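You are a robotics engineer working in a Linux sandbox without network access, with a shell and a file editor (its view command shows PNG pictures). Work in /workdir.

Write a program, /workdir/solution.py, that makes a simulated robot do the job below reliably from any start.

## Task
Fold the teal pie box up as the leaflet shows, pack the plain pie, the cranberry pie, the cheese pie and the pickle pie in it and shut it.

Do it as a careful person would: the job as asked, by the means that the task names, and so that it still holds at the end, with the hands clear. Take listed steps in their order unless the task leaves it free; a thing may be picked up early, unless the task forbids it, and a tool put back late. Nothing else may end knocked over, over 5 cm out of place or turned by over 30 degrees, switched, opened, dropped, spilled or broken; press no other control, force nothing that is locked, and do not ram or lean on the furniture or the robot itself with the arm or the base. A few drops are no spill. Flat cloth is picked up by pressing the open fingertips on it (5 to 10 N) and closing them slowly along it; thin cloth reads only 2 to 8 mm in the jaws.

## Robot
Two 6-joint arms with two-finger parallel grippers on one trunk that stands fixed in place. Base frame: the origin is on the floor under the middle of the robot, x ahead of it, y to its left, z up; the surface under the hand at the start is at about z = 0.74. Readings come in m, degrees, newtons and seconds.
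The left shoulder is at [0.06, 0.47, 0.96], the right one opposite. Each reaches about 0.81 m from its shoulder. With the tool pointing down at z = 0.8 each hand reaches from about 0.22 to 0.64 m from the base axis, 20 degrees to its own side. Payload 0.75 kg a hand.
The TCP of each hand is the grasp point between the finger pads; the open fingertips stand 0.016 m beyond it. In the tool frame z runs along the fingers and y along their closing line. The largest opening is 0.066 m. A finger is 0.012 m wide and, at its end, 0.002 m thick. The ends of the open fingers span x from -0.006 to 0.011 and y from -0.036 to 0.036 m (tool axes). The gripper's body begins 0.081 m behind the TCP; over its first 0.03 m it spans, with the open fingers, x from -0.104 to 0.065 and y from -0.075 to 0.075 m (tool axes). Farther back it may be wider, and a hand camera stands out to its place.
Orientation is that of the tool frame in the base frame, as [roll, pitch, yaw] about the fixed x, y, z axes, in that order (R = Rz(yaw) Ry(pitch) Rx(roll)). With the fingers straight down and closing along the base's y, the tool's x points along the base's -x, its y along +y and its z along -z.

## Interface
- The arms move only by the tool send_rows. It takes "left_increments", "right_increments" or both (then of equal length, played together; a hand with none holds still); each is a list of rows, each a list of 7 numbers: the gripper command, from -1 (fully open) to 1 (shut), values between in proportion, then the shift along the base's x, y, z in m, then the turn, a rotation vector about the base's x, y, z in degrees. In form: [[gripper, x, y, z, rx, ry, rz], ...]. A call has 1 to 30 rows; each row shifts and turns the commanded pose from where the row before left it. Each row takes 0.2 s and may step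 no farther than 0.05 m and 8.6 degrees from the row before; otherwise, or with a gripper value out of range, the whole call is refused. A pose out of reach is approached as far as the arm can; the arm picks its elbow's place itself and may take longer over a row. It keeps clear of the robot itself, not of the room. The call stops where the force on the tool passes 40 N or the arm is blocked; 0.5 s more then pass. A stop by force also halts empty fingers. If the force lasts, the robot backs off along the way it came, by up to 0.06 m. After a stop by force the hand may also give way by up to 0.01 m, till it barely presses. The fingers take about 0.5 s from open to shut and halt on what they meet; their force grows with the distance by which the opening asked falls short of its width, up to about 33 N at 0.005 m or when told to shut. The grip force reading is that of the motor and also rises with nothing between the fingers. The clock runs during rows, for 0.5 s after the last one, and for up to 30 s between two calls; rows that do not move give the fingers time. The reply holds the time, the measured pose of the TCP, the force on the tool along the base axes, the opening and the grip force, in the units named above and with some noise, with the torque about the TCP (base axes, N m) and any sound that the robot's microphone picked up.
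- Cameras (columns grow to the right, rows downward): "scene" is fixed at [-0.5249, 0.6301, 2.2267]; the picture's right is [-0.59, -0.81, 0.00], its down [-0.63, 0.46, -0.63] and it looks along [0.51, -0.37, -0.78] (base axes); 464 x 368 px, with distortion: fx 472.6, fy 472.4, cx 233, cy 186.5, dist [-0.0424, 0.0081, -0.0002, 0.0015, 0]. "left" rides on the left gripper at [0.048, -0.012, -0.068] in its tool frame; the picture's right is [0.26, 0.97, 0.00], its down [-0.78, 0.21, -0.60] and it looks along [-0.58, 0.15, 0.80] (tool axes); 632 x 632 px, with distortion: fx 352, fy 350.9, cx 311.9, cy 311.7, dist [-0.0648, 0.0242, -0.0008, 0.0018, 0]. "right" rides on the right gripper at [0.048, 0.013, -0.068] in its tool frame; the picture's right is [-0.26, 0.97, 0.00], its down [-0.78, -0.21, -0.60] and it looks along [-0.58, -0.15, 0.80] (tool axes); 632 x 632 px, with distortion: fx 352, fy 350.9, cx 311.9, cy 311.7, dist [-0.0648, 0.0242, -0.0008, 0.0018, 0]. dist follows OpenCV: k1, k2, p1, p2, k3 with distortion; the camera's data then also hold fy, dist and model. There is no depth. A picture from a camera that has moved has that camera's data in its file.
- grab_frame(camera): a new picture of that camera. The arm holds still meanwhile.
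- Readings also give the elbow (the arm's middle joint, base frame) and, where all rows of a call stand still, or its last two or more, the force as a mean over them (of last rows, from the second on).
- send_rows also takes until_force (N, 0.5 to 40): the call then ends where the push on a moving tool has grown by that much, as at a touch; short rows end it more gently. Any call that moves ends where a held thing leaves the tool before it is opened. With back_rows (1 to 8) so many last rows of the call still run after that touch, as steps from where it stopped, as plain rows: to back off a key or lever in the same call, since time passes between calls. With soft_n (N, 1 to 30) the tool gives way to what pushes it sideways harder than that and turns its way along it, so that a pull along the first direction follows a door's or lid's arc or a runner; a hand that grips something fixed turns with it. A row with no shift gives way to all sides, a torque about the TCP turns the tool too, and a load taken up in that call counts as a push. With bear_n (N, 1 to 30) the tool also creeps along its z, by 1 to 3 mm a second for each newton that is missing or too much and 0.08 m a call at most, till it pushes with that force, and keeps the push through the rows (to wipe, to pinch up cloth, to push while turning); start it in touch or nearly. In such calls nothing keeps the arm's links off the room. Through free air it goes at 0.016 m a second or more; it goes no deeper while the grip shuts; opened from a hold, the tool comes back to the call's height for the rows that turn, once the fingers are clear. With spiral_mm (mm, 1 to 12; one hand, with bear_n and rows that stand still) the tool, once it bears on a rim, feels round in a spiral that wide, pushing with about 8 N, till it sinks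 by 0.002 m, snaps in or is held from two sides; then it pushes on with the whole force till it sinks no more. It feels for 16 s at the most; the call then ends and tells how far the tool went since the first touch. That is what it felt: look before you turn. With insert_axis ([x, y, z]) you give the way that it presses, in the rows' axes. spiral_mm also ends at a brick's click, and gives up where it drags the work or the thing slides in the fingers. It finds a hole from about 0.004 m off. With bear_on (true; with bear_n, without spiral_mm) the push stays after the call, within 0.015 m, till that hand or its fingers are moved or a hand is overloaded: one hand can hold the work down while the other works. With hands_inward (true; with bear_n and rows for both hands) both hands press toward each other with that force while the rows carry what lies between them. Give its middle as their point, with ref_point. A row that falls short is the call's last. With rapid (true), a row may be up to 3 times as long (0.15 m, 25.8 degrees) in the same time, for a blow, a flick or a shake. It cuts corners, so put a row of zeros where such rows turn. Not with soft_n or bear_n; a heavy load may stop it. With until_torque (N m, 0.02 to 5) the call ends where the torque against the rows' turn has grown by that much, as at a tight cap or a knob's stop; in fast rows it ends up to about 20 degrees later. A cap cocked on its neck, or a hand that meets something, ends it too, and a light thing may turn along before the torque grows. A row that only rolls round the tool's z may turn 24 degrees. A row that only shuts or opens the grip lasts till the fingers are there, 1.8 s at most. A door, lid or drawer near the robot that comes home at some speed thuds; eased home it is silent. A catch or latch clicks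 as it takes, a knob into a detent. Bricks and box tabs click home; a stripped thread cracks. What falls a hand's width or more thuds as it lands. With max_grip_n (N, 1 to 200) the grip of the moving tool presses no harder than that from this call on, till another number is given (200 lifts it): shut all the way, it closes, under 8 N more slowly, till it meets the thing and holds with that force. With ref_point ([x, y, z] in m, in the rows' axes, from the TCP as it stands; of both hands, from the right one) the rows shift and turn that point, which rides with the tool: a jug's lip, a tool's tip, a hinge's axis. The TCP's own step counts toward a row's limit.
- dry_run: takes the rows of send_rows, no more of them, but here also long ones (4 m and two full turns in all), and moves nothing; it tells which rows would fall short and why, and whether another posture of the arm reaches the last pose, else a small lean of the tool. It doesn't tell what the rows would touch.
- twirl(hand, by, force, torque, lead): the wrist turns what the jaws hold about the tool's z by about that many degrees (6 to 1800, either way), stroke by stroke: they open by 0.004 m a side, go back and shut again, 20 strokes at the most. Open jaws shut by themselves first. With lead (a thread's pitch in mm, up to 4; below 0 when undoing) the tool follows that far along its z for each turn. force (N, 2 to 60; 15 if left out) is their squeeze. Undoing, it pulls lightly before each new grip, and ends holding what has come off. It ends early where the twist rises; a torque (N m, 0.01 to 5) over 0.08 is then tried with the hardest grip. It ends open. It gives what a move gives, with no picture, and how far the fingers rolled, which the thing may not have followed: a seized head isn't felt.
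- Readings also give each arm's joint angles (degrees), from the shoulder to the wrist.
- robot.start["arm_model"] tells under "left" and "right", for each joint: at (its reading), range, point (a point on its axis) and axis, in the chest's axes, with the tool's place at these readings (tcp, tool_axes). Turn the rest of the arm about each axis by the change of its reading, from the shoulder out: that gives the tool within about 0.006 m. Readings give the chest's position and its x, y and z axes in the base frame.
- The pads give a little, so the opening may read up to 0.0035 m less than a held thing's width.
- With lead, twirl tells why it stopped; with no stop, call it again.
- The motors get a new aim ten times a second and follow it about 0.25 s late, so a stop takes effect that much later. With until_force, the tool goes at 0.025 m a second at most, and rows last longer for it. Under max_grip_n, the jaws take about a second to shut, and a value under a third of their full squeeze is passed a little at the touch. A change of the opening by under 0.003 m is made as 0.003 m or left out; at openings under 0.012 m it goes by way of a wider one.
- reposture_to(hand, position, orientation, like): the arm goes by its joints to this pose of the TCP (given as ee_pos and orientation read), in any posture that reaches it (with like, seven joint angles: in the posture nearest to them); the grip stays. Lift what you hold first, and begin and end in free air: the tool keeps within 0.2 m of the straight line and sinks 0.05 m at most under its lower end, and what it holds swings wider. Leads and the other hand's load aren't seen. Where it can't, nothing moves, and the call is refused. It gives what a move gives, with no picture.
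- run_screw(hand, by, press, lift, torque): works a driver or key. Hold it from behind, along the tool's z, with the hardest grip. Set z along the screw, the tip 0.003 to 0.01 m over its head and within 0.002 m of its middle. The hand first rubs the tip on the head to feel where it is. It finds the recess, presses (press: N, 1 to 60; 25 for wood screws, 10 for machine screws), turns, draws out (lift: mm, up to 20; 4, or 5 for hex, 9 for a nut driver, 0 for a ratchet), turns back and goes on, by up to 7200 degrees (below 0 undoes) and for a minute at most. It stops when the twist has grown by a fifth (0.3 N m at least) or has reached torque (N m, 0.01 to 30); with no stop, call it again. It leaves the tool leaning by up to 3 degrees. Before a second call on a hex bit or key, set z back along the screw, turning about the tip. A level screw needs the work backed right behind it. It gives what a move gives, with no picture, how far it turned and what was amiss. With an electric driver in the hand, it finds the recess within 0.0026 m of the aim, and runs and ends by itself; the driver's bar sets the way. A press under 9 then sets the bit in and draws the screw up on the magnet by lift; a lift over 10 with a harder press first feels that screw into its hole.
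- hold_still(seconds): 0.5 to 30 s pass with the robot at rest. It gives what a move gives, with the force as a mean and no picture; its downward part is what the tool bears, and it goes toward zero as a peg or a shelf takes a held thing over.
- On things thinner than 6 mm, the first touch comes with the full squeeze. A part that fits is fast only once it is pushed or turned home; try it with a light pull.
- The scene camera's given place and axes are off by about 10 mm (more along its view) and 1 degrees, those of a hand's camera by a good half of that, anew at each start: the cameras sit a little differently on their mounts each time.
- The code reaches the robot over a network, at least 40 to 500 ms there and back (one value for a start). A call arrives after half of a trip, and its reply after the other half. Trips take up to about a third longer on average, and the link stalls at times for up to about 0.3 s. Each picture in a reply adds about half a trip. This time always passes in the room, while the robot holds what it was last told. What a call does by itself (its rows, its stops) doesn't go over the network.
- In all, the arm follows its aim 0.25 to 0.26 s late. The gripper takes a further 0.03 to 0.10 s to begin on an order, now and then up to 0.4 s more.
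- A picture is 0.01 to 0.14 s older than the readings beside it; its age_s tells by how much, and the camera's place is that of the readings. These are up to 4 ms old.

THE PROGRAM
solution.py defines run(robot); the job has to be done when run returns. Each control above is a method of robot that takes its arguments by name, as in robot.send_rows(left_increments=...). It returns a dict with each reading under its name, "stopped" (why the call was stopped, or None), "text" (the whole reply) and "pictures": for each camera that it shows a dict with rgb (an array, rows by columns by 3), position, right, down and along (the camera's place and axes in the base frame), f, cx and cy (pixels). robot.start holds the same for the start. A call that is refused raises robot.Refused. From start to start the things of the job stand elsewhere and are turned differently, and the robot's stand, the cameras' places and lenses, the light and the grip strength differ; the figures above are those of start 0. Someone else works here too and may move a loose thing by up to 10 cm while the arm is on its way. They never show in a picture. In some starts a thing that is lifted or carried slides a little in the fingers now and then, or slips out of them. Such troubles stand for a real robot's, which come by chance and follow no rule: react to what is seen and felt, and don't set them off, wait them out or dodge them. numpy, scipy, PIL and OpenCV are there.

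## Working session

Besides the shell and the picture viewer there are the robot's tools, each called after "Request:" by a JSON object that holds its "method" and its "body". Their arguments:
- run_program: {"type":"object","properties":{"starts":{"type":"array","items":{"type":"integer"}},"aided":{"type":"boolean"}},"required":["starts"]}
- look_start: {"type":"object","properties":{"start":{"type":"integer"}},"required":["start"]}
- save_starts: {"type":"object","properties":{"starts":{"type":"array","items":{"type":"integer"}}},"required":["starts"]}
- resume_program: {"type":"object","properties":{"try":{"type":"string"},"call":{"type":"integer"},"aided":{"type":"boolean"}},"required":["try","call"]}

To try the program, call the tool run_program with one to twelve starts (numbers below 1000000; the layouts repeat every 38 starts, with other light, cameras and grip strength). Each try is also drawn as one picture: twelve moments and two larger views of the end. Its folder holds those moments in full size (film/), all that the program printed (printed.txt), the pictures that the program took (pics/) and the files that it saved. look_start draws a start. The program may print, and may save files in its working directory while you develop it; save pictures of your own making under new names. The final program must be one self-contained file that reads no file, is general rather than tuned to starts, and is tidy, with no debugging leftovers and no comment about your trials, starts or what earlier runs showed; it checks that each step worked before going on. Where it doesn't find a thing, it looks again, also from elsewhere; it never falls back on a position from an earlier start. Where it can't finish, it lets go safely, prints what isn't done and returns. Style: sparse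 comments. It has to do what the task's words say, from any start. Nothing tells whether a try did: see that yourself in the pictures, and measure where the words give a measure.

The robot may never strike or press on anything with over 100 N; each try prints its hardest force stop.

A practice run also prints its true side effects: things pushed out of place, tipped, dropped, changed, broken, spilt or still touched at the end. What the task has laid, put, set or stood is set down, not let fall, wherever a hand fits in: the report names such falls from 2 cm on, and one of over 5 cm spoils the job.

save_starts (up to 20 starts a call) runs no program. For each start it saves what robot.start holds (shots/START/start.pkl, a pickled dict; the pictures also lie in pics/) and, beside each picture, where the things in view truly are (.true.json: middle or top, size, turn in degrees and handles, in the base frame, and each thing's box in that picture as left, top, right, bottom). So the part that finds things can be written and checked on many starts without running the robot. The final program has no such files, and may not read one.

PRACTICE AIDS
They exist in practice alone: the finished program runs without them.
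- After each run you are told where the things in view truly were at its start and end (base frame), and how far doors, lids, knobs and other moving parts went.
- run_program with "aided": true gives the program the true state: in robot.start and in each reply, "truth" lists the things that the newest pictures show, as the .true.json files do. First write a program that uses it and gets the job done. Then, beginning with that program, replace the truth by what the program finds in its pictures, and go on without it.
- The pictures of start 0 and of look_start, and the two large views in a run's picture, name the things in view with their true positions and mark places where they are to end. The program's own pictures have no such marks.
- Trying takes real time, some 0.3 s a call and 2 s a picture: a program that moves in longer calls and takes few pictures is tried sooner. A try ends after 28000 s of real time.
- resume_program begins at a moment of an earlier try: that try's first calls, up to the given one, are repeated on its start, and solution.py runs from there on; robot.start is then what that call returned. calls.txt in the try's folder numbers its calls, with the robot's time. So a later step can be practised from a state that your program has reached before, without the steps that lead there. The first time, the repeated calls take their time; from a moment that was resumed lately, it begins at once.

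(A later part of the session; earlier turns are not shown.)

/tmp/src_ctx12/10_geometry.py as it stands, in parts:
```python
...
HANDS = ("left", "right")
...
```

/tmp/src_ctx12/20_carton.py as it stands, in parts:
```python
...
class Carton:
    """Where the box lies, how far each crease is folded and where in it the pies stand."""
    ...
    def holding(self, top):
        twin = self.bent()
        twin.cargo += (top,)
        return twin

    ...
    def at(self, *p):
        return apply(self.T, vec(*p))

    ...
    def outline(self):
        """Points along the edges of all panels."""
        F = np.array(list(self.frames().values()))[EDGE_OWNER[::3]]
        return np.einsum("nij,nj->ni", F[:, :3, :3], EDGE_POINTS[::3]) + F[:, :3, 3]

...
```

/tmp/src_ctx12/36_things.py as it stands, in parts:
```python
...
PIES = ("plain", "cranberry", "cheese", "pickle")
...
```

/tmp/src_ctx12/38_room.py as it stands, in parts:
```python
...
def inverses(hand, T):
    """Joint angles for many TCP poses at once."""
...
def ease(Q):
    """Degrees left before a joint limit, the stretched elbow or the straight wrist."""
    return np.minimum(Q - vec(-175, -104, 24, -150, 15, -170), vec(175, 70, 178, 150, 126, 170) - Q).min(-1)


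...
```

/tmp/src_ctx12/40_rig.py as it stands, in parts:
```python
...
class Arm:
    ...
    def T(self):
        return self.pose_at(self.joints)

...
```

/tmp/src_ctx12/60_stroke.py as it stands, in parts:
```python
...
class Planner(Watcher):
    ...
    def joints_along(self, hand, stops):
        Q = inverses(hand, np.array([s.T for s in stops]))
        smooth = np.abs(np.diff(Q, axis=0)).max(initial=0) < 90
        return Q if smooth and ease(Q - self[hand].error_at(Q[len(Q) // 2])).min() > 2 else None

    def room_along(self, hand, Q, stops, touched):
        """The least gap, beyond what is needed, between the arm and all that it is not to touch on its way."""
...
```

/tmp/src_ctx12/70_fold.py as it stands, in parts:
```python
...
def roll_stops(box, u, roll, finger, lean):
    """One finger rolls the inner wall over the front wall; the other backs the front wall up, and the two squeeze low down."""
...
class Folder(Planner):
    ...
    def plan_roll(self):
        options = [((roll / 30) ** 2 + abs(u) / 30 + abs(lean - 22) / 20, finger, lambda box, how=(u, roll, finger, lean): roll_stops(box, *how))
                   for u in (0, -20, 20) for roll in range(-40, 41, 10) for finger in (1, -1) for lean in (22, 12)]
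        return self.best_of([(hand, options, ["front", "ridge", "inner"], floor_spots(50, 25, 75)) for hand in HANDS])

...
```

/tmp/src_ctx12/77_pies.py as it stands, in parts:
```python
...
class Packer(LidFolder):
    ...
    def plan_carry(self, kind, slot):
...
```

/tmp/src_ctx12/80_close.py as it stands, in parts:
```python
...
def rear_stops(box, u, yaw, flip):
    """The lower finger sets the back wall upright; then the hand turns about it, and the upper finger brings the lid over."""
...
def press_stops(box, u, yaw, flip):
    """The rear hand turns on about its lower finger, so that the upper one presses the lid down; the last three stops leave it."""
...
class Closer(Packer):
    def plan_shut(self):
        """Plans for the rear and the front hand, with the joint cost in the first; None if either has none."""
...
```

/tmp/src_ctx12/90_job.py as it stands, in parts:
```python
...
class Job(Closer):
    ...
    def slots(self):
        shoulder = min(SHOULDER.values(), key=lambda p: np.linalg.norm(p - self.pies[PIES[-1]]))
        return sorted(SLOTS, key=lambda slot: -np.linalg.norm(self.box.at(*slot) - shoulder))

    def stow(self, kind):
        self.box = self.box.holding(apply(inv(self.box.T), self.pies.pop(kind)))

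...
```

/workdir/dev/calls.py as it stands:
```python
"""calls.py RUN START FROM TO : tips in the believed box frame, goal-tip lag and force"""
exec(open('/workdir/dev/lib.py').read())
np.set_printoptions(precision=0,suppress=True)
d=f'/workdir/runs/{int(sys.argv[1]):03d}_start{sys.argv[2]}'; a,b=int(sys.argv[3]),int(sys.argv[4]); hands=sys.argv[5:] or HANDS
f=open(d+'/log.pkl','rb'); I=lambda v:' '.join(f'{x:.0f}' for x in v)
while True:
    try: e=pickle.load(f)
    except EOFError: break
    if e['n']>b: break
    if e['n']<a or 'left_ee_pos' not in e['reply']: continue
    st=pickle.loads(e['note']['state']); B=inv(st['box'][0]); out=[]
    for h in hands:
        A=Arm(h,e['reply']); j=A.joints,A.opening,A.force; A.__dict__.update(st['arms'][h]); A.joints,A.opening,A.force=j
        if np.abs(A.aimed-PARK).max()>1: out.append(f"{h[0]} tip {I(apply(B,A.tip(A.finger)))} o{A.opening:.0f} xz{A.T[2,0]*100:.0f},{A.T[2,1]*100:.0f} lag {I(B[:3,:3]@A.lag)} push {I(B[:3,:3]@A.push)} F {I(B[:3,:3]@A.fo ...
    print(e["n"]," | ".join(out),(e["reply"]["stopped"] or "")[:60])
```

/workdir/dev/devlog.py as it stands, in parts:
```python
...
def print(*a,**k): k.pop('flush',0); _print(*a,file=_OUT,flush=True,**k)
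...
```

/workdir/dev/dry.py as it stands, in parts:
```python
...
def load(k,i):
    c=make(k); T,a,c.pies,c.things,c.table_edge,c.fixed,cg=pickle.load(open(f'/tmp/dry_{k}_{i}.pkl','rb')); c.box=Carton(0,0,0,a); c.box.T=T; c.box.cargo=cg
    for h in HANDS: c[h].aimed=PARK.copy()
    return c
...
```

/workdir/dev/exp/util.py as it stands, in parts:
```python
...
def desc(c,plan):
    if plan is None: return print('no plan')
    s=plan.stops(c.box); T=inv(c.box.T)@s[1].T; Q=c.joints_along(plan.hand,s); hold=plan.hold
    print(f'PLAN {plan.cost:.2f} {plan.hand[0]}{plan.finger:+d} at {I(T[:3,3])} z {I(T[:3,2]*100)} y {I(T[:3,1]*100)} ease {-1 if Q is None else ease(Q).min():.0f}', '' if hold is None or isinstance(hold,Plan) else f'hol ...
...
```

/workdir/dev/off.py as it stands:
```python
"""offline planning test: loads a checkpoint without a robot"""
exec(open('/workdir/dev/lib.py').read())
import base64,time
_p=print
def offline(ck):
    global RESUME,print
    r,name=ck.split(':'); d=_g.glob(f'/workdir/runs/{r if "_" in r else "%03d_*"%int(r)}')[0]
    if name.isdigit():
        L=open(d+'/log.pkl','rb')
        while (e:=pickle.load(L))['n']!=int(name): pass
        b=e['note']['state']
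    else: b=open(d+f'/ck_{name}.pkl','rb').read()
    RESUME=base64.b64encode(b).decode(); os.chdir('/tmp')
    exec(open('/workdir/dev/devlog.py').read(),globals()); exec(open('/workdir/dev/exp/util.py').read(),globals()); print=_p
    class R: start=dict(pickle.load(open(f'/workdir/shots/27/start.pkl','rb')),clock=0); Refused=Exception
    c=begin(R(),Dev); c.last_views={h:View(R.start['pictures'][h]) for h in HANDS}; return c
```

```bash
cd /workdir && for s in 0 9 16 14 24 33 1; do python3 dev/p.py 75 $s | grep -E "####|!|RECOVER|FAILED|END" | cut -c1-200; done
```

```text
#### 075_start0
108 ! stopped in row 3 (left hand): the force on the tool passed its limit at 40 N 
108 RECOVER Astray: stopped in row 3 (left hand): the force on the tool passed its limit at 40 N 
277 SEE r [384,48] 0 front=52/52 ridge=45/39! inner=4/9! || side-=89 side+=89 fear-=87 fear+=86 box=384,45,0
294 ! stopped in row 2 (right hand): the held thing left the tool
298 ! heard: click,click
395 ! stopped in row 28 (left hand): the held thing left the tool
396 ! stopped in row 6 (left hand): the held thing left the tool
440 ! stopped in row 26 (left hand): the held thing left the tool
441 ! stopped in row 4 (left hand): the held thing left the tool
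442 ! stopped in row 1 (left hand): the held thing left the tool
443 ! stopped in row 4 (left hand): the held thing left the tool
445 ! stopped in row 1 (left hand): the held thing left the tool
575 SEE r [344,-5] -1 back=89/90 lid=91/93 flap=71/88! bear-=79/90! || bear-=90 box=342,-9,-1
581 END box=342,-9,-1 real 2157
#### 075_start9
139 ! stopped in row 3 (left hand): the force on the tool passed its limit at 40 N 
139 RECOVER Astray: stopped in row 3 (left hand): the force on the tool passed its limit at 40 N 
339 ! heard: click,click
442 ! stopped in row 28 (left hand): the held thing left the tool
443 ! stopped in row 5 (left hand): the held thing left the tool
466 SEE l [386,38] 1 back=44/45 lid=18/17 side+=94/89! wing-=70/70
489 ! stopped in row 26 (left hand): the held thing left the tool
490 ! stopped in row 8 (left hand): the held thing left the tool
549 RECOVER Astray: the cranberry pie is not where it was
649 SEE r [342,-7] 0 back=91/89 lid=90/92 flap=57/88! bear-=79/90! || bear-=90 box=340,-10,0
655 END box=340,-10,0 real 2410
#### 075_start16
160 ! stopped in row 2 (left hand): the force on the tool passed its limit at 40 N 
160 RECOVER Astray: stopped in row 2 (left hand): the force on the tool passed its limit at 40 N 
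325 SEE r [384,41] 8 front=53/52 ridge=48/36! inner=-3/9! || side-=86 side+=86 box=381,39,8
355 ! heard: click,click
411 SEE l [383,39] 9 front=84/90! back=1/0 lid=9/nan flap=-0/1 || box=381,39,8
416 RECOVER Astray: the carton is not where it was
457 SEE l [381,36] 9 back=42/42 lid=17/nan wing+=69/69 side-=94/89! || bear+=84
462 ! stopped in row 26 (left hand): the held thing left the tool
463 ! stopped in row 4 (left hand): the held thing left the tool
502 ! stopped in row 24 (left hand): the held thing left the tool
503 ! stopped in row 4 (left hand): the held thing left the tool
504 ! stopped in row 8 (left hand): the held thing left the tool
505 ! stopped in row 2 (left hand): the held thing left the tool
641 SEE r [371,-6] -9 back=90/90 lid=89/93 flap=68/88! bear-=84/90! || bear-=90 box=368,-10,-10
645 END box=368,-10,-10 real 2386
#### 075_start14
260 ! stopped in row 3 (right hand): the held thing left the tool
266 ! heard: click,click
368 ! stopped in row 26 (left hand): the held thing left the tool
369 ! stopped in row 3 (left hand): the held thing left the tool
372 ! stopped in row 1 (left hand): the held thing left the tool
415 ! stopped in row 26 (left hand): the held thing left the tool
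416 ! stopped in row 4 (left hand): the held thing left the tool
417 ! stopped in row 6 (left hand): the held thing left the tool
425 SEE l [383,39] -8 front=83/90! back=43/44 lid=16/nan wing-=100/100
557 SEE r [344,13] 1 back=88/90 lid=92/92 flap=62/88! bear-=79/90! || bear-=90 box=342,12,1
561 END box=342,12,1 real 2016
#### 075_start24
286 ! stopped in row 3 (right hand): the held thing left the tool
293 ! heard: click,click
396 ! stopped in row 4 (left hand): the held thing left the tool
465 ! stopped in row 28 (left hand): the held thing left the tool
466 ! stopped in row 6 (left hand): the held thing left the tool
467 ! stopped in row 1 (left hand): the held thing left the tool
611 SEE r [301,68] 0 ridge=85/80! back=89/89 lid=90/93 flap=75/87! bear-=81/90! || box=305,65,0
615 END real 2520
#### 075_start33
275 ! stopped in row 3 (right hand): the held thing left the tool
276 ! stopped in row 1 (right hand): the held thing left the tool
277 ! stopped in row 4 (right hand): the held thing left the tool
282 ! heard: click,click
368 ! stopped in row 28 (left hand): the held thing left the tool
369 ! stopped in row 6 (left hand): the held thing left the tool
370 ! stopped in row 2 (left hand): the held thing left the tool
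379 SEE l [382,40] -6 back=39/42 lid=20/nan flap=-14/-8! wing+=95/nan || box=378,39,-6
397 ! stopped in row 28 (left hand): the held thing left the tool
398 ! stopped in row 6 (left hand): the held thing left the tool
549 SEE r [343,-10] -1 back=88/88 lid=93/95 flap=54/85! || bear-=89 box=337,-12,-1
552 END box=337,-12,-1 real 2195
#### 075_start1
297 ! stopped in row 3 (right hand): the held thing left the tool
312 ! heard: click,click
428 ! stopped in row 28 (left hand): the held thing left the tool
429 ! stopped in row 3 (left hand): the held thing left the tool
430 ! stopped in row 4 (left hand): the held thing left the tool
455 ! stopped in row 26 (left hand): the held thing left the tool
456 ! stopped in row 6 (left hand): the held thing left the tool
457 ! stopped in row 4 (left hand): the held thing left the tool
458 ! stopped in row 2 (left hand): the held thing left the tool
487 FAILED packing the pies Astray('no way to reach the carton')
491 END lid=16 wing-=94 wing+=96 flap=58 box=336,13,0 real 1928
```

```bash
cd /workdir && cat > /tmp/txt.py <<'E'
import pickle,sys
d=f'/workdir/runs/{int(sys.argv[1]):03d}_start{sys.argv[2]}'; ns=list(map(int,sys.argv[3:]))
f=open(d+'/log.pkl','rb')
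while True:
    try: e=pickle.load(f)
    except EOFError: break
    if e['n'] in ns:
        print(e['n'],e.keys()); print(e['reply'].get('text','')[:1500]); 
        for k,v in e.get('args',e.get('kw',{})).items(): print(k, v if not isinstance(v,list) else [[round(x,4) for x in r] for r in v][:6])
E
python3 /tmp/txt.py 75 5 323 324; python3 dev/calls.py 75 0 100 109 | cut -c1-250;  python3 dev/calls.py 75 9 133 140 | cut -c1-250; python3 dev/calls.py 75 16 154 161 | cut -c1-250
```

```text
323 dict_keys(['name', 'kw', 'reply', 'n', 'tag', 'note'])
clock: 861.0
left_ee_pos: [0.396, 0.0936, 0.7561]
left_orientation: [-177.6, -24.8, -108.7]
left_force: [0.3, -0.3, 22.3]
left_mean force: [0.61, -0.45, 21.39]
left_moment: [-0.13, 0.14, 0.06]
left_grip_width: 0.066
left_finger_force: 0.1
left_joint angles: [39.7, 41.7, 0.0, 91.9, 35.6, 40.3, 85.1]
left_elbow: [0.248, 0.314, 1.144]
right_ee_pos: [0.3679, -0.0383, 0.7683]
right_orientation: [-174.4, -0.9, -8.7]
right_force: [2.8, 4.0, -0.7]
right_mean force: [3.32, 5.68, -0.77]
right_moment: [0.27, -0.12, 0.03]
right_grip_width: 0.0127
right_finger_force: 28.8
right_joint angles: [53.9, 45.9, 0.0, 76.1, 2.2, 52.6, -118.7]
right_elbow: [0.212, -0.2621, 1.1261]
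left joints allow a turn about the tool's z of: [260.0, -90.0]
right joints allow a turn about the tool's z of: [290.0, -50.0]
chest position: [-0.0002, -0.0001, 0.96]
chest axes: [[1.0, 0.0, 0.0003], [0.0, 1.0, 0.0001], [-0.0003, -0.0001, 1.0]]
right_increments [[0.2576, 0.0023, 0.0001, 0.0135, 3.9204, -0.7145, 0.0225], [0.2576, -0.0001, -0.0008, 0.0, 2.6318, -0.3934, 0.067], [0.2576, -0.0001, -0.0008, -0.0, 2.6289, -0.3972, 0.0648], [0.2576, -0.0001, -0.0009, -0.0001, 2.6256, -0.4012, 0.0624], [0.2576, -0.0001, -0.0009, -0.0001, 2.6217, -0.4055, 0.0597], [0.2576, -0.0, -0.0009, -0.0001, 2.6169, -0.4104, 0.0565]]
left_increments [[-1.0, 0.0, 0.0, 0.0, 0.0, 0.0, 0.0], [-1.0, 0.0, 0.0, 0.0, 0.0, 0.0, 0.0], [-1.0, 0.0, 0.0, 0.0, 0.0, 0.0, 0.0], [-1.0, 0.0, 0.0, 0.0, 0.0, 0.0, 0.0], [-1.0, 0.0, 0.0, 0.0, 0.0, 0.0, 0.0], [-1.0, 0.0, 0.0, 0.0, 0.0, 0.0, 0.0]]
max_grip_n 200.0
324 dict_keys(['name', 'kw', 'reply', 'n', 'tag', 'note'])
clock: 862.6
left_ee_pos: [0.3961, 0.0939, 0.7566]
left_orientation: [-177.7, -24.8, -108.7]
left_force: [-2.1, 2.0, 2.2]
left_mean force: [-0.08, 0.37, 23.23]
left_moment: [-0.02, -0.2, 0.08]
left_grip_width: 0.066
left_finger_force: 0.1
left_joint angles: [39.6, 41.7, 0.0, 91.9, 35.7, 40.5, 85.1]
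left_elbow: [0.248, 0.314, 1.144]
right_ee_pos: [0.3677, -0.04, 0.7684]
right_orientation: [-174.8, -0.9, -8.6]
right_force: [-0.8, -0.6, 3.2]
right_mean force: [1.79, 2.74, -2.0]
right_moment: [-0.25, -0.14, -0.02]
right_grip_width: 0.0096
right_finger_force: 28.8
right_joint angles: [53.8, 45.9, 0.0, 76.1, 2.0, 53.0, -118.8]
right_elbow: [0.2119, -0.2631, 1.126]
left joints allow a turn about the tool's z of: [260.0, -90.0]
right joints allow a turn about the tool's z of: [290.0, -50.0]
chest position: [-0.0, -0.0, 0.96]
chest axes: [[1.0, 0.0, 0.0001], [0.0, 1.0, 0.0001], [-0.0001, -0.0001, 1.0]]
stops so far: 1, the hardest at 40 N
stopped in row 4 (left hand): the force on the tool passed its limit at 40 N (the readings are from after the stop); the commanded pose is now the measured one
right_increments [[0.4939, -0.0, -0.0, -0.0, -0.0, 0.0, 0.0], [0.4939, 0.0, 0.0, 0.0, 0.0, -0.0, -0.0], [0.4939, -0.0, -0.0, -0.0, -0.0, 0.0, 0.0], [1.0, 0.0, 0.0, 0.0, 0.0, -0.0, -0.0], [1.0, -0.0, -0.0, -0.0, -0.0, 0.0, 0.0], [1.0, 0.0, 0.0, 0.0, 0.0, -0.0, -0.0]]
left_increments [[-1.0, 0.0, 0.0, 0.0, 0.0, 0.0, 0.0], [-1.0, 0.0, 0.0, 0.0, 0.0, 0.0, 0.0], [-1.0, 0.0, 0.0, 0.0, 0.0, 0.0, 0.0], [-1.0, 0.0, 0.0, 0.0, 0.0, 0.0, 0.0], [-1.0, 0.0, 0.0, 0.0, 0.0, 0.0, 0.0], [-1.0, 0.0, 0.0, 0.0, 0.0, 0.0, 0.0]]
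max_grip_n 200.0
100 l tip 162 74 112 o66 xz-2,67 lag -2 0 -0 push 0 0 0 F 0 -0 -0 | r tip -31 56 52 o66 xz44,1 lag -1 -1 -0 push 0 0 0 F 1 0 -4 
101 l tip 162 74 112 o66 xz-2,67 lag -2 0 -0 push 0 0 0 F 0 -0 -1 | r tip -121 -65 41 o44 xz-12,21 lag -0 1 0 push 0 0 0 F 6 4 -3 
102 l tip 21 -59 50 o66 xz31,-1 lag -1 2 -1 push 0 0 0 F -1 4 1 | r tip -121 -65 42 o44 xz-12,22 lag -0 0 -0 push 0 0 0 F -0 0 -0 
104 l tip 7 -27 5 o66 xz31,-0 lag -1 -0 -1 push 0 0 -22 F -0 -4 22 | r tip -124 -66 42 o44 xz-12,22 lag -1 -0 -0 push 0 0 0 F 0 -0 -1 
106 l tip 6 -24 5 o66 xz30,-0 lag -1 -0 -1 push 0 0 -22 F 0 -8 29 | r tip -139 -63 3 o44 xz-12,22 lag -0 -0 -2 push 0 0 -3 F -7 -5 12 
107 l tip 6 -24 5 o66 xz30,-0 lag -1 -0 -1 push -0 -0 -22 F -0 -3 26 | r tip -137 -62 3 o45 xz-13,20 lag 4 -1 -2 push 1 0 -2 F -14 -7 12 
108 l tip 7 -23 6 o66 xz31,-0 lag -2 -2 -2 push -8 -0 -22 F -0 2 4 | r tip -127 -62 4 o44 xz-12,23 lag -5 -1 -3 push 16 0 -2 F -1 -1 -0 stopped in row 3 (left hand): the force on the tool passed i
109 l tip 7 -23 5 o66 xz30,-0 lag -0 0 1 push 0 0 -22 F -0 -3 22 | r tip -140 -56 48 o44 xz-12,22 lag 2 0 4 push 0 0 0 F 6 3 -3 
133 l tip 7 -4 51 o66 xz31,0 lag -0 1 -1 push 0 0 0 F -0 0 -1 | r tip -126 6 42 o44 xz-38,-27 lag 3 2 2 push 0 0 0 F -2 -1 -1 
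135 l tip 7 -4 5 o66 xz31,-0 lag -0 1 -1 push 0 0 -22 F 1 -9 19 | r tip -127 6 44 o44 xz-37,-28 lag 1 1 1 push 0 0 0 F -2 -2 -1 
137 l tip 7 -4 5 o66 xz31,-0 lag -0 0 -1 push 0 0 -22 F 2 -10 26 | r tip -141 3 4 o44 xz-38,-28 lag 1 2 -2 push 0 0 -3 F -5 -3 7 
138 l tip 7 -4 5 o65 xz31,-0 lag -0 0 -1 push -0 -0 -22 F 2 -7 28 | r tip -136 4 4 o45 xz-38,-27 lag 2 0 -1 push 1 0 -2 F -12 -5 9 
139 l tip 9 -3 6 o66 xz31,0 lag -2 -1 -2 push -8 -0 -22 F 1 -1 2 | r tip -129 5 5 o44 xz-38,-29 lag -4 -1 -3 push 16 0 -2 F -2 -1 1 stopped in row 3 (left hand): the force on the tool passed i
140 l tip 9 -3 6 o66 xz30,-0 lag -0 -0 0 push 0 0 -22 F 2 -7 21 | r tip -141 -18 44 o44 xz-38,-28 lag 1 2 5 push 0 0 0 F 6 3 -4 
155 l tip 8 -48 8 o66 xz31,-1 lag -0 0 -3 push 0 0 -22 F 0 -6 28 | r tip -138 -63 2 o44 xz10,-34 lag -0 0 -1 push 0 0 -3 F -3 -1 6 
156 l tip 8 -48 8 o66 xz31,-1 lag -0 0 -3 push -1 -0 -22 F 1 -3 31 | r tip -131 -61 2 o44 xz10,-34 lag 0 -1 -1 push 1 0 -2 F -6 -5 3 
157 l tip 7 -48 7 o65 xz31,-1 lag -0 -0 -3 push -8 -0 -22 F 15 -10 32 | r tip -130 -60 3 o48 xz11,-35 lag -3 -3 -2 push 17 0 -2 F -22 -1 -1 
158 l tip 7 -48 7 o65 xz31,-1 lag 0 -0 -3 push -8 0 -22 F 14 -10 31 | r tip -130 -60 4 o48 xz11,-35 lag -2 -3 0 push 16 -0 -1 F -21 1 -4 
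159 l tip 8 -48 7 o64 xz31,-1 lag -0 -0 -3 push -8 0 -22 F 16 -9 31 | r tip -130 -60 6 o48 xz11,-35 lag -1 -2 1 push 17 -0 -1 F -23 -1 -2 
160 l tip 8 -47 8 o66 xz31,-0 lag -1 -1 -4 push -8 -0 -22 F 2 -1 2 | r tip -127 -60 10 o44 xz11,-35 lag -0 -2 1 push 17 0 -2 F 1 -0 0 stopped in row 2 (left hand): the force on the tool passed i
161 l tip 9 -47 8 o66 xz30,-0 lag -1 0 1 push 0 0 -22 F -2 2 21 | r tip -146 -54 51 o44 xz12,-34 lag 2 1 5 push 0 0 0 F 5 4 -3 
```

```bash
cd /workdir && grep -n "^338\|^346" runs/075_start5/dev.txt | cut -c1-300; cat dev/lib.py | head -60; cat > /tmp/t1.py <<'E'
exec(open('/workdir/dev/off.py').read())
c=offline('075_start5:339')
print({k:round(v) for k,v in c.box.angles.items()},c.fixed,c.holding.keys())
t=time.time(); p=c.plan_roll(); desc(c,p); print(time.time()-t)
for hand in HANDS:
  for finger in (1,-1):
    for roll in (0,-20,20):
        s=roll_stops(c.box,0,roll,finger,22); Q=c.joints_along(hand,s)
        print(hand,finger,roll,len(s),None if Q is None else [round(c.room_along(hand,Q[i:i+1],s[i:i+1],["front","ridge","inner"])) for i in range(len(s))])
E
python3 /tmp/t1.py
```

```text
51:338 SEE l [385, 43] -9 front=89/90 ridge=87/70! inner=102/108! || side-=90 side+=89 box=388,43,-9
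52:338 RECOVER <run_path>.Astray: no way to reach the carton
53:346 SEE l [386, 44] -9 front=87/90 ridge=84/70! inner=107/108 fear-=85/90! || fear-=90
54:346 RECOVER <run_path>.Astray: no way to reach the carton
import glob as _g, pickle, json, sys, os
for _f in sorted(_g.glob('/workdir/src/*.py')): exec(compile(open(_f).read(),_f,'exec'))
np.set_printoptions(precision=2,suppress=True,linewidth=170)
def lastrun(k=-1): return sorted(_g.glob('/workdir/runs/*'),key=lambda s:int(os.path.basename(s).split('_')[0]))[k]
def rundir(n): return _g.glob(f'/workdir/runs/{int(n):03d}_*')[0]
def loadlog(d):
    out=[]
    with open(d+'/log.pkl','rb') as f:
        while True:
            try: out.append(pickle.load(f))
            except EOFError: break
    for e in out:
        for c in e['reply'].get('pictures',{}).values():
            if c['rgb'].ndim==1: c['rgb']=cv2.imdecode(c['rgb'],1)
    return out
def truth_of(s):
    T={}
    for cam in ['left','scene','right']:
        for t in json.load(open(f'/workdir/shots/{s}/pics/000_{cam}.true.json'))['things']: T[t['name']]=t
    return T
def rd(r,h): return pose(np.array(r[h+'_ee_pos'])*1000,Rotation.from_euler('xyz',r[h+'_orientation'],degrees=True).as_matrix())
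def draw(view,carton,T=None,tag=''):
    T=view.T if T is None else T
    im=view.rgb[...,::-1].copy(); P,u,n,o,free=visible_edges(view,T,np.array(list(carton.frames().values())))
    for a,f in zip(u,free): cv2.circle(im,tuple(np.round(a*8).astype(int)),8,(0,0,255) if f else (0,255,255),-1,cv2.LINE_AA,3)
    im[view.hidden>0]=im[view.hidden>0]*0.7+[50,0,0]
    cv2.putText(im,str(tag),(5,im.shape[0]-10),0,0.8,(0,255,255),2)
    return im
def montage(ims,cols,w,name='m'):
    ims=[cv2.resize(i,(w,int(w*i.shape[0]/i.shape[1])),interpolation=cv2.INTER_AREA if w<i.shape[1] else cv2.INTER_CUBIC) for i in ims]
    H=max(i.shape[0] for i in ims); ims=[np.pad(i,((0,H-i.shape[0]),(0,0),(0,0))) for i in ims]
    while len(ims)%cols: ims.append(np.zeros_like(ims[0]))
    cv2.imwrite(f'/workdir/view/{name}.png',np.vstack([np.hstack(ims[i:i+cols]) for i in range(0,len(ims),cols)]))
TP=np.load('/workdir/dev/truepose.npy')*[1000,1000,180/np.pi]
TNAME={'side-':'left side','side+':'right side','fear-':'left front ear','fear+':'right front ear','bear-':'left back ear','bear+':'right back ear','front':'front wall','ridge':'wall top','inner':'inner wall','back':'back wall','lid':'lid','wing-':'left lid wing','wing+':'right lid wing','flap':'lid flap'}
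def views_of(run,which=None):
    """(n, camera, view with the model's pose, truth dict so far, note)"""
    last,truth=None,{}
    for e in loadlog(rundir(run) if not isinstance(run,str) else run):
        r=e['reply']
        for t in r.get('truth',[]) or []: truth[t['name'].replace('teal pie box ','')]=dict(t,n=e['n'])
        if 'left_ee_pos' in r: last=r
        if e['name']=='grab_frame' and (which is None or e['n'] in which):
            h=e['kw']['camera']; v=View(r['pictures'][h])
            if h in HANDS: A=Arm(h,last); A.errors=e['note'][h]['errors']; v.T=A.T@e['note'][h]['mount']; v.arm=A
            for g in HANDS:
                A=Arm(g,last); A.errors=e['note'][g]['errors']; A.cover(v,g==h)
            yield e['n'],h,v,dict(truth),e['note']
def tang(truth): return {k:truth[n]['now'] for k,n in TNAME.items() if n in truth}
{'front': 89, 'ridge': 87, 'inner': 102, 'back': 0, 'lid': 0, 'flap': 0, 'side+': 90, 'fear+': 81, 'bear+': -15, 'wing+': 0, 'side-': 90, 'fear-': 84, 'bear-': -29, 'wing-': 0} set() dict_keys([])
PLAN 0.93 r-1 at [-3, -81, 36] z [0, 0, -100] y [0, -100, 0] ease 12 hold [1, 56]
1.0122017860412598
left 1 0 8 None
left 1 -20 8 [29, 8, 2, 1, 0, 3, 4, 29]
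left 1 20 8 None
left -1 0 8 None
left -1 -20 8 [29, 6, 1, 0, -4, 2, 4, 29]
left -1 20 8 None
right 1 0 8 [30, 14, 6, 4, 5, 5, 5, 30]
right 1 -20 8 [29, 8, 2, 1, 0, 3, 4, 29]
right 1 20 8 None
right -1 0 8 [30, 14, 6, 4, 5, 5, 5, 30]
right -1 -20 8 [29, 6, 1, 0, -4, 2, 4, 29]
right -1 20 8 None
```

```bash
cd /workdir && python3 dev/p.py 75 1 | tail -14 | cut -c1-220; cat > /tmp/t2.py <<'E'
exec(open('/workdir/dev/off.py').read())
c=offline('075_start1:487')
print({k:round(v) for k,v in c.box.angles.items()},c.fixed,c.holding.keys(),c.box.T[:2,3],c.box.yaw)
t=time.time(); p=c.plan_shut(); desc(c,p); print(time.time()-t)
for hand in ('left',):
  for flip in (1,-1):
        s=rear_stops(c.box,0,0,flip)+press_stops(c.box,0,0,flip); Q=c.joints_along(hand,s)
        print(hand,flip,len(s),None if Q is None else [round(c.room_along(hand,Q[i:i+1],s[i:i+1],["back","lid"])) for i in range(len(s))])
        print(np.round(ease(inverses(hand,np.array([x.T for x in s])))))
for kind,slot in zip(PIES,c.slots()):
    p=c.plan_carry(kind,slot); print(kind,c.pies[kind],p and p.cost)
    c.pies[kind]=c.box.at(*slot); c.stow(kind)
E
python3 /tmp/t2.py
```

```text
456 ! stopped in row 6 (left hand): the held thing left the tool
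457 ! stopped in row 4 (left hand): the held thing left the tool
458 ! stopped in row 2 (left hand): the held thing left the tool
459 peak back=38 lid=17 wing-=157 box=395,15,-1 lag 0,0,0
465 SEE l [400,19] -2 back=37/38 lid=17/16 wing-=94/94 || box=395,14,-2
465 == the lid's flap is not folded in
465 PLAN 0.67 l+0 at [3,250,196] hold [-5,7]
470 peak bear-=80 bear+=79 back=17 wing+=96 flap=104 lag 0,-1,1
475 SEE l [400,17] -2 back=23/23 lid=16/nan flap=58/58 || side+=88 box=395,13,-2
476 SLIDE to [340,20] 0
479 PLAN 0.30 l+0 at [-87,27,38]
487 SEE l [340,18] 0 || box=336,13,0
487 FAILED packing the pies Astray('no way to reach the carton')
491 END lid=16 wing-=94 wing+=96 flap=58 box=336,13,0 real 1928
{'front': 87, 'ridge': 80, 'inner': 99, 'back': 23, 'lid': 16, 'flap': 58, 'side+': 90, 'fear+': 90, 'bear+': 78, 'wing+': 97, 'side-': 88, 'fear-': 90, 'bear-': 78, 'wing-': 94} {'ridge', 'inner'} dict_keys([]) [340.  20.] -1.0880916888502211e-14
PLAN 0.63 l+1 at [3, 256, 73] z [0, -93, -37] y [0, 37, -93] ease 14 
0.29016923904418945
left 1 28 None
[37. 37. 37. 37. 36. 34. 34. 25. 17.  6. -7. -2. -2. -2. -2. -2. -2.  7. 14. 19. 22. 24. 25. 29. 31. 29. 29. 13.]
left -1 28 [2, 26, 25, 26, 26, 22, 22, 21, 21, 21, 21, 21, 21, 21, 21, 21, 21, 21, 21, 21, 21, 21, 21, 22, 22, 23, 37, 80]
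[37. 37. 37. 36. 35. 34. 34. 25. 18. 14. 14. 15. 15. 15. 15. 15. 15. 16. 18. 20. 23. 25. 26. 30. 32. 30. 29. 27.]
plain [ 392.2 -168.5  775. ] 3.4078085750023654
cranberry [ 362.  -250.4  775. ] 3.1188983956232166
cheese [ 473.5 -199.4  775. ] 2.7090449833222188
pickle [ 442.4 -280.3  775. ] 2.409544874834179
```

```bash
cd /workdir && cat dev/dry.py && (timeout 550 python3 dev/dry.py 22 > /tmp/d22.txt 2>&1 & timeout 550 python3 dev/dry.py 25 > /tmp/d25.txt 2>&1; wait; cat /tmp/d22.txt /tmp/d25.txt | cut -c1-200)
```

```text
"""dry.py LAYOUTS... : plans the whole job without a robot (env FROM=step resumes the cached state)"""
exec(open('/workdir/dev/lib.py').read())
import time
LAY=pickle.load(open('/workdir/dev/layouts.pkl','rb'))
class R: start=pickle.load(open(f'/workdir/shots/27/start.pkl','rb')); Refused=Exception
class Dry(Job):
    def survey(c):
        b,l,t=LAY[c.k]; c.box=Carton(*b); c.things=leaflet_blocks(pose((l[0],l[1],TABLE),rot(Z*l[2])))
        tops=[vec(t[0],t[1],PIE_TOP)+rot(Z*(t[2]+a))@vec(62,0,0) for a in (45,135,225,315)]
        c.pies=dict(zip(PIES,tops)); c.things.append(tray_block(np.array(tops))); c.table_edge=min(c.box.outline()[:,0].min(),min(p[0] for p in tops)-50)
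        for h in HANDS: c[h].aimed=PARK.copy()
    def did(c,tag,plan,**ang):
        c.out.append(f'{tag}{plan.cost:.1f}{plan.hand[0]}'); c.box=c.box.bent(ang); return plan.hand
    def inspect(c,*a): pass
    back_off=park=let_go=inspect
    def recover(c,d): raise Trouble('no plan')
    def nip(c,p):
        s=p.stops(c.box)[-1].box.angles; k=max(CREASES,key=lambda n:s[n]-c.box.angles[n])
        return c.did('n',p,**({k:11} if 'side' in k else dict(front=3,ridge=18) if k in('front','ridge','inner') else dict(lid=11)))
    def hook(c,p,sec):
        s=p.stops(c.box)[-1].box.angles; k=max(CREASES,key=lambda n:s[n]-c.box.angles[n])
        return c.did('h',p,**({k:90,'fear'+k[-1]:-40,'bear'+k[-1]:-40} if 'side' in k else dict(front=48,ridge=27,inner=2)))
    def prop(c,p): return c.did('P',p,front=16)
    def sweep(c,p,sec):
        s=p.stops(c.box)[-1].box.angles; k=max(CREASES,key=lambda n:s[n]-c.box.angles[n]); return c.did('e',p,**{k:80})
    def roll(c,p): c.fixed={'ridge','inner'}; return c.did('R',p,**LOCKED)
    def play_plan(c,p,peak=0,sec=0):
        b=p.stops(c.box)[-1].box; s=b.angles
        if peak==0: c.box=b; c.out.append(f'[{p.hand[0]}>{b.T[0,3]:.0f},{b.T[1,3]:.0f},{b.yaw:.0f}]'); return p.hand
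        if sec==30: return c.did('U',p,back=43,lid=16)
        k=max(CREASES,key=lambda n:s[n]-c.box.angles[n]); return c.did('c' if sec==10 else 'b',p,**{k:96 if sec==10 else 58 if k=='flap' else 70})
    def pack(c,kind,slot):
        p=c.situate(lambda: c.plan_carry(kind, slot), PACKING, np.inf)
        c.did('p',p); c.pies[kind]=c.box.at(*slot); c.stow(kind)
    def shut(c,p): return c.did('S',p,back=90,lid=90)
def make(k):
    c=Dry(R()); c.k=k; c.out=[]; return c
def load(k,i):
    c=make(k); T,a,c.pies,c.things,c.table_edge,c.fixed,cg=pickle.load(open(f'/tmp/dry_{k}_{i}.pkl','rb')); c.box=Carton(0,0,0,a); c.box.T=T; c.box.cargo=cg
    for h in HANDS: c[h].aimed=PARK.copy()
    return c
if __name__=='__main__':
    first,last=int(os.environ.get('FROM',0)),int(os.environ.get('TO',99))
    for k in map(int,sys.argv[1:]):
        if first and not os.path.exists(f'/tmp/dry_{k}_{first-1}.pkl'): continue
        c=load(k,first-1) if first else make(k); t=time.time()
        for i,(name,step) in list(enumerate(c.steps()))[first:last+1]:
            try: step()
            except Trouble as e: c.out.append(f'FAIL {i} {e}'); break
            pickle.dump((c.box.T,c.box.angles,c.pies,c.things,c.table_edge,c.fixed,c.box.cargo),open(f'/tmp/dry_{k}_{i}.pkl','wb'))
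        print(k,np.round(LAY[k][0]).astype(int),' '.join(c.out),f'{time.time()-t:.0f}s',flush=True)
22 [368 179 159] [l>340,160,159] n2.1l [l>295,140,159] h1.9r [l>340,120,148] n2.5l h2.8l e1.2l e1.2l P1.3l h0.9l R0.9l [l>400,160,-172] e1.5r [l>280,240,180] [l>370,160,156] e1.5r n1.2r [l>430,-40,-14
25 [ 403  220 -159] [l>295,240,-159] n1.8l h1.4l [l>370,200,-148] n1.6r h1.9r [l>400,200,-156] e4.0l e1.8l FAIL 3 no plan 77s
```

```bash
cd /workdir && cat dev/mont.py | head -20; python3 dev/mont.py rev 3 620 shots/22/pics/000_scene.png shots/25/pics/000_scene.png shots/26/pics/000_scene.png; python3 - <<'E'
import json
for s in (22,25,26):
    T={}
    for cam in ['left','scene','right']:
        for t in json.load(open(f'/workdir/shots/{s}/pics/000_{cam}.true.json'))['things']: T[t['name']]=t
    print(s)
    for k,t in T.items():
        if 'box ' not in k: print('  ',k,{a:b for a,b in t.items() if a in('centre','top','size','turn','yaw','middle')})
import numpy as np
TP=np.load('/workdir/dev/truepose.npy')*[1000,1000,180/np.pi]; print(TP[[22,25,26]])
E
```

```text
import cv2, sys, numpy as np, os
out=sys.argv[1]; cols=int(sys.argv[2]); w=int(sys.argv[3]); ims=[]
for f in sys.argv[4:]:
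    im=cv2.imread(f); im=cv2.resize(im,(w,int(w*im.shape[0]/im.shape[1])),interpolation=cv2.INTER_AREA if w<im.shape[1] else cv2.INTER_CUBIC)
    cv2.putText(im,os.path.basename(f)[:-4],(3,14),0,0.5,(0,0,255),1)
    ims.append(im)
H=max(i.shape[0] for i in ims); ims=[np.pad(i,((0,H-i.shape[0]),(0,0),(0,0))) for i in ims]
while len(ims)%cols: ims.append(np.zeros_like(ims[0]))
cv2.imwrite(f'/workdir/view/{out}.png',np.vstack([np.hstack(ims[i:i+cols]) for i in range(0,len(ims),cols)]))
22
   teal pie box {'centre': [0.369, 0.179, 0.741], 'size': [0.173, 0.183, 0.003], 'yaw': 159.0}
   plain pie {'centre': [0.257, -0.305, 0.76], 'size': [0.051, 0.051, 0.032], 'yaw': -51.0}
   cranberry pie {'centre': [0.312, -0.373, 0.76], 'size': [0.051, 0.051, 0.032], 'yaw': -11.0}
   cheese pie {'centre': [0.326, -0.25, 0.76], 'size': [0.051, 0.051, 0.032], 'yaw': 29.0}
   pickle pie {'centre': [0.381, -0.318, 0.76], 'size': [0.051, 0.051, 0.032], 'yaw': 69.0}
   pie tray {'centre': [0.319, -0.312, 0.744], 'size': [0.19, 0.19, 0.008], 'yaw': -51.0}
25
   teal pie box {'centre': [0.403, 0.22, 0.741], 'size': [0.173, 0.183, 0.003], 'yaw': -159.0}
   plain pie {'centre': [0.389, -0.195, 0.76], 'size': [0.051, 0.051, 0.032], 'yaw': -171.0}
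   cranberry pie {'centre': [0.302, -0.208, 0.76], 'size': [0.051, 0.051, 0.032], 'yaw': -131.0}
   cheese pie {'centre': [0.403, -0.281, 0.76], 'size': [0.051, 0.051, 0.032], 'yaw': -91.0}
   pickle pie {'centre': [0.316, -0.295, 0.76], 'size': [0.051, 0.051, 0.032], 'yaw': -51.0}
   pie tray {'centre': [0.353, -0.245, 0.744], 'size': [0.19, 0.19, 0.008], 'yaw': -171.0}
26
   teal pie box {'centre': [0.387, 0.136, 0.741], 'size': [0.173, 0.183, 0.003], 'yaw': 164.0}
   plain pie {'centre': [0.242, -0.389, 0.76], 'size': [0.051, 0.051, 0.032], 'yaw': -8.0}
   cranberry pie {'centre': [0.329, -0.402, 0.76], 'size': [0.051, 0.051, 0.032], 'yaw': 32.0}
   cheese pie {'centre': [0.255, -0.302, 0.76], 'size': [0.051, 0.051, 0.032], 'yaw': 72.0}
   pickle pie {'centre': [0.342, -0.315, 0.76], 'size': [0.051, 0.051, 0.032], 'yaw': 112.0}
   pie tray {'centre': [0.292, -0.352, 0.744], 'size': [0.19, 0.19, 0.008], 'yaw': -8.0}
[[ 368.35604031  179.23582829  158.57459384]
 [ 402.9768391   219.95444829 -159.40276607]
 [ 386.72020249  135.69713054  163.50197608]]
```

View /workdir/view/rev.png

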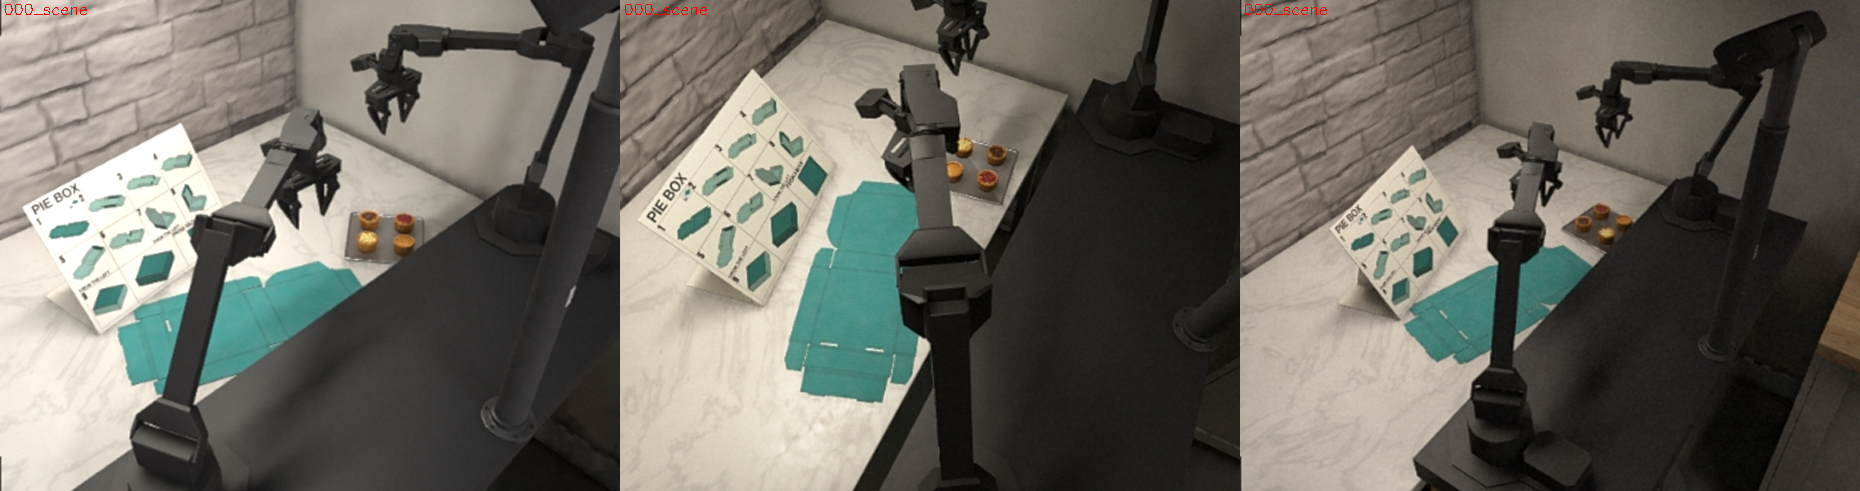

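```bash
cd /workdir && cat /tmp/d22.txt; cat > /tmp/t3.py <<'E'
exec(open('/workdir/dev/lib.py').read())
LAY=pickle.load(open('/workdir/dev/layouts.pkl','rb'))
for k in range(38):
    b,l,t=LAY[k]; P=Carton(*b).outline(); print(k,np.round(b).astype(int),'minx',round(P[:,0].min()),'leaf',np.round(l).astype(int),'tray',None if t is None else np.round(t).astype(int))
E
python3 /tmp/t3.py; ls runs/075_start14/ runs/075_start14/film | head -40; grep -h "table\|counter" -i runs/075_start14/*.txt | head -5
```

```text
22 [368 179 159] [l>340,160,159] n2.1l [l>295,140,159] h1.9r [l>340,120,148] n2.5l h2.8l e1.2l e1.2l P1.3l h0.9l R0.9l [l>400,160,-172] e1.5r [l>280,240,180] [l>370,160,156] e1.5r n1.2r [l>430,-40,-148] U1.5r b1.3r c0.8r [r>400,-20,180] b1.2r c0.9r b1.0r [r>340,60,-172] p4.1r p4.4r p3.7r p3.2r S0.5r 185s
0 [440 121  34] minx 183 leaf [678 101  19] tray [ 390 -284  179]
1 [443 139   9] minx 282 leaf [744   5  -3] tray [ 412 -225 -111]
2 [469  39   8] minx 310 leaf [642 144   8] tray [ 388 -266  157]
3 [469  91 -16] minx 311 leaf [706 -32 -17] tray [ 470 -351  -48]
4 [390 180 -23] minx 222 leaf [644  70   6] tray [ 446 -207 -125]
5 [388 124 -15] minx 232 leaf [592  35   7] tray [ 426 -291   65]
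6 [478  69 -24] minx 308 leaf [748  85  -4] tray [ 502 -293 -122]
7 [350  91 -20] minx 186 leaf [522 160 -12] tray [ 350 -292  152]
8 [274  69  31] minx 25 leaf [525  80  14] tray [ 321 -339  171]
9 [398 137  20] minx 187 leaf [618  26   8] tray [ 437 -227  102]
10 [394 150  37] minx 128 leaf [638  74   1] tray [ 364 -284  -13]
11 [320 141  11] minx 149 leaf [570 146   6] tray [ 339 -207  144]
12 [431  66   9] minx 269 leaf [698 142 -14] tray [ 383 -299  -92]
13 [326 171 -14] minx 170 leaf [624 -32  -7] tray [ 442 -197  119]
14 [433 189  14] minx 251 leaf [585 246   2] tray [ 415 -203   91]
15 [429  93 -25] minx 259 leaf [657  51  -8] tray [ 315 -245 -173]
16 [362 138 -20] minx 197 leaf [590 107   4] tray [ 281 -202   -8]
17 [479 143   9] minx 317 leaf [688 164 -12] tray [ 370 -190  137]
18 [411  76  -2] minx 277 leaf [618 118  15] tray [ 484 -227   26]
19 [414 127   4] minx 274 leaf [672 140 -13] tray [ 351 -254  -18]
20 [405  61  -8] minx 260 leaf [628 -44   7] tray [ 364 -283  100]
21 [445 159   9] minx 281 leaf [629 188  -6] tray [ 411 -219 -128]
22 [368 179 159] minx 153 leaf [544 153   9] tray [ 319 -312  -51]
23 [359 158  16] minx 166 leaf [619  26  10] tray [ 433 -205  125]
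24 [323 184  -7] minx 179 leaf [530 212 -10] tray [ 369 -144  100]
25 [ 403  220 -159] minx 238 leaf [632 104  12] tray [ 353 -245 -171]
26 [387 136 164] minx 191 leaf [586  76  15] tray [ 292 -352   -8]
27 [365  60 -12] minx 214 leaf [582 128 -10] tray [ 415 -309  100]
28 [325 228  -5] minx 184 leaf [648  52  -7] tray [ 453 -200 -123]
29 [406 131  27] minx 170 leaf [652 183 -20] tray [ 430 -289   76]
30 [371   1 -29] minx 196 leaf [699   2  10] tray [ 344 -343 -174]
31 [501 212  13] minx 321 leaf [722  36  -4] tray None
32 [290  67   1] minx 156 leaf [526  76   7] tray None
33 [369 134 -17] minx 209 leaf [581  23 -10] tray [ 315 -302  136]
runs/075_start14/:
calls.txt
ck_s0.pkl
ck_s1.pkl
ck_s2.pkl
ck_s3.pkl
ck_s4.pkl
ck_s5.pkl
ck_s6.pkl
ck_s7.pkl
ck_s8.pkl
ck_s9.pkl
dev.txt
film
film.png
log.pkl
pics
printed.txt
solution.py

runs/075_start14/film:
00_0s.png
01_52s.png
02_111s.png
03_209s.png
04_322s.png
05_504s.png
06_728s.png
07_818s.png
08_922s.png
09_1148s.png
10_1354s.png
11_1550s.pngAttributeError: 'NoneType' object has no attribute 'rint'

The above exception was the direct cause of the following exception:

Traceback (most recent call last):
  File "/tmp/t3.py", line 4, in <module>
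    b,l,t=LAY[k]; P=Carton(*b).outline(); print(k,np.round(b).astype(int),'minx',round(P[:,0].min()),'leaf',np.round(l).astype(int),'tray',None if t is None else np.round(t).astype(int))
                                                                                                            ~~~~~~~~^^^
TypeError: loop of ufunc does not support argument 0 of type NoneType which has no callable rint method
```

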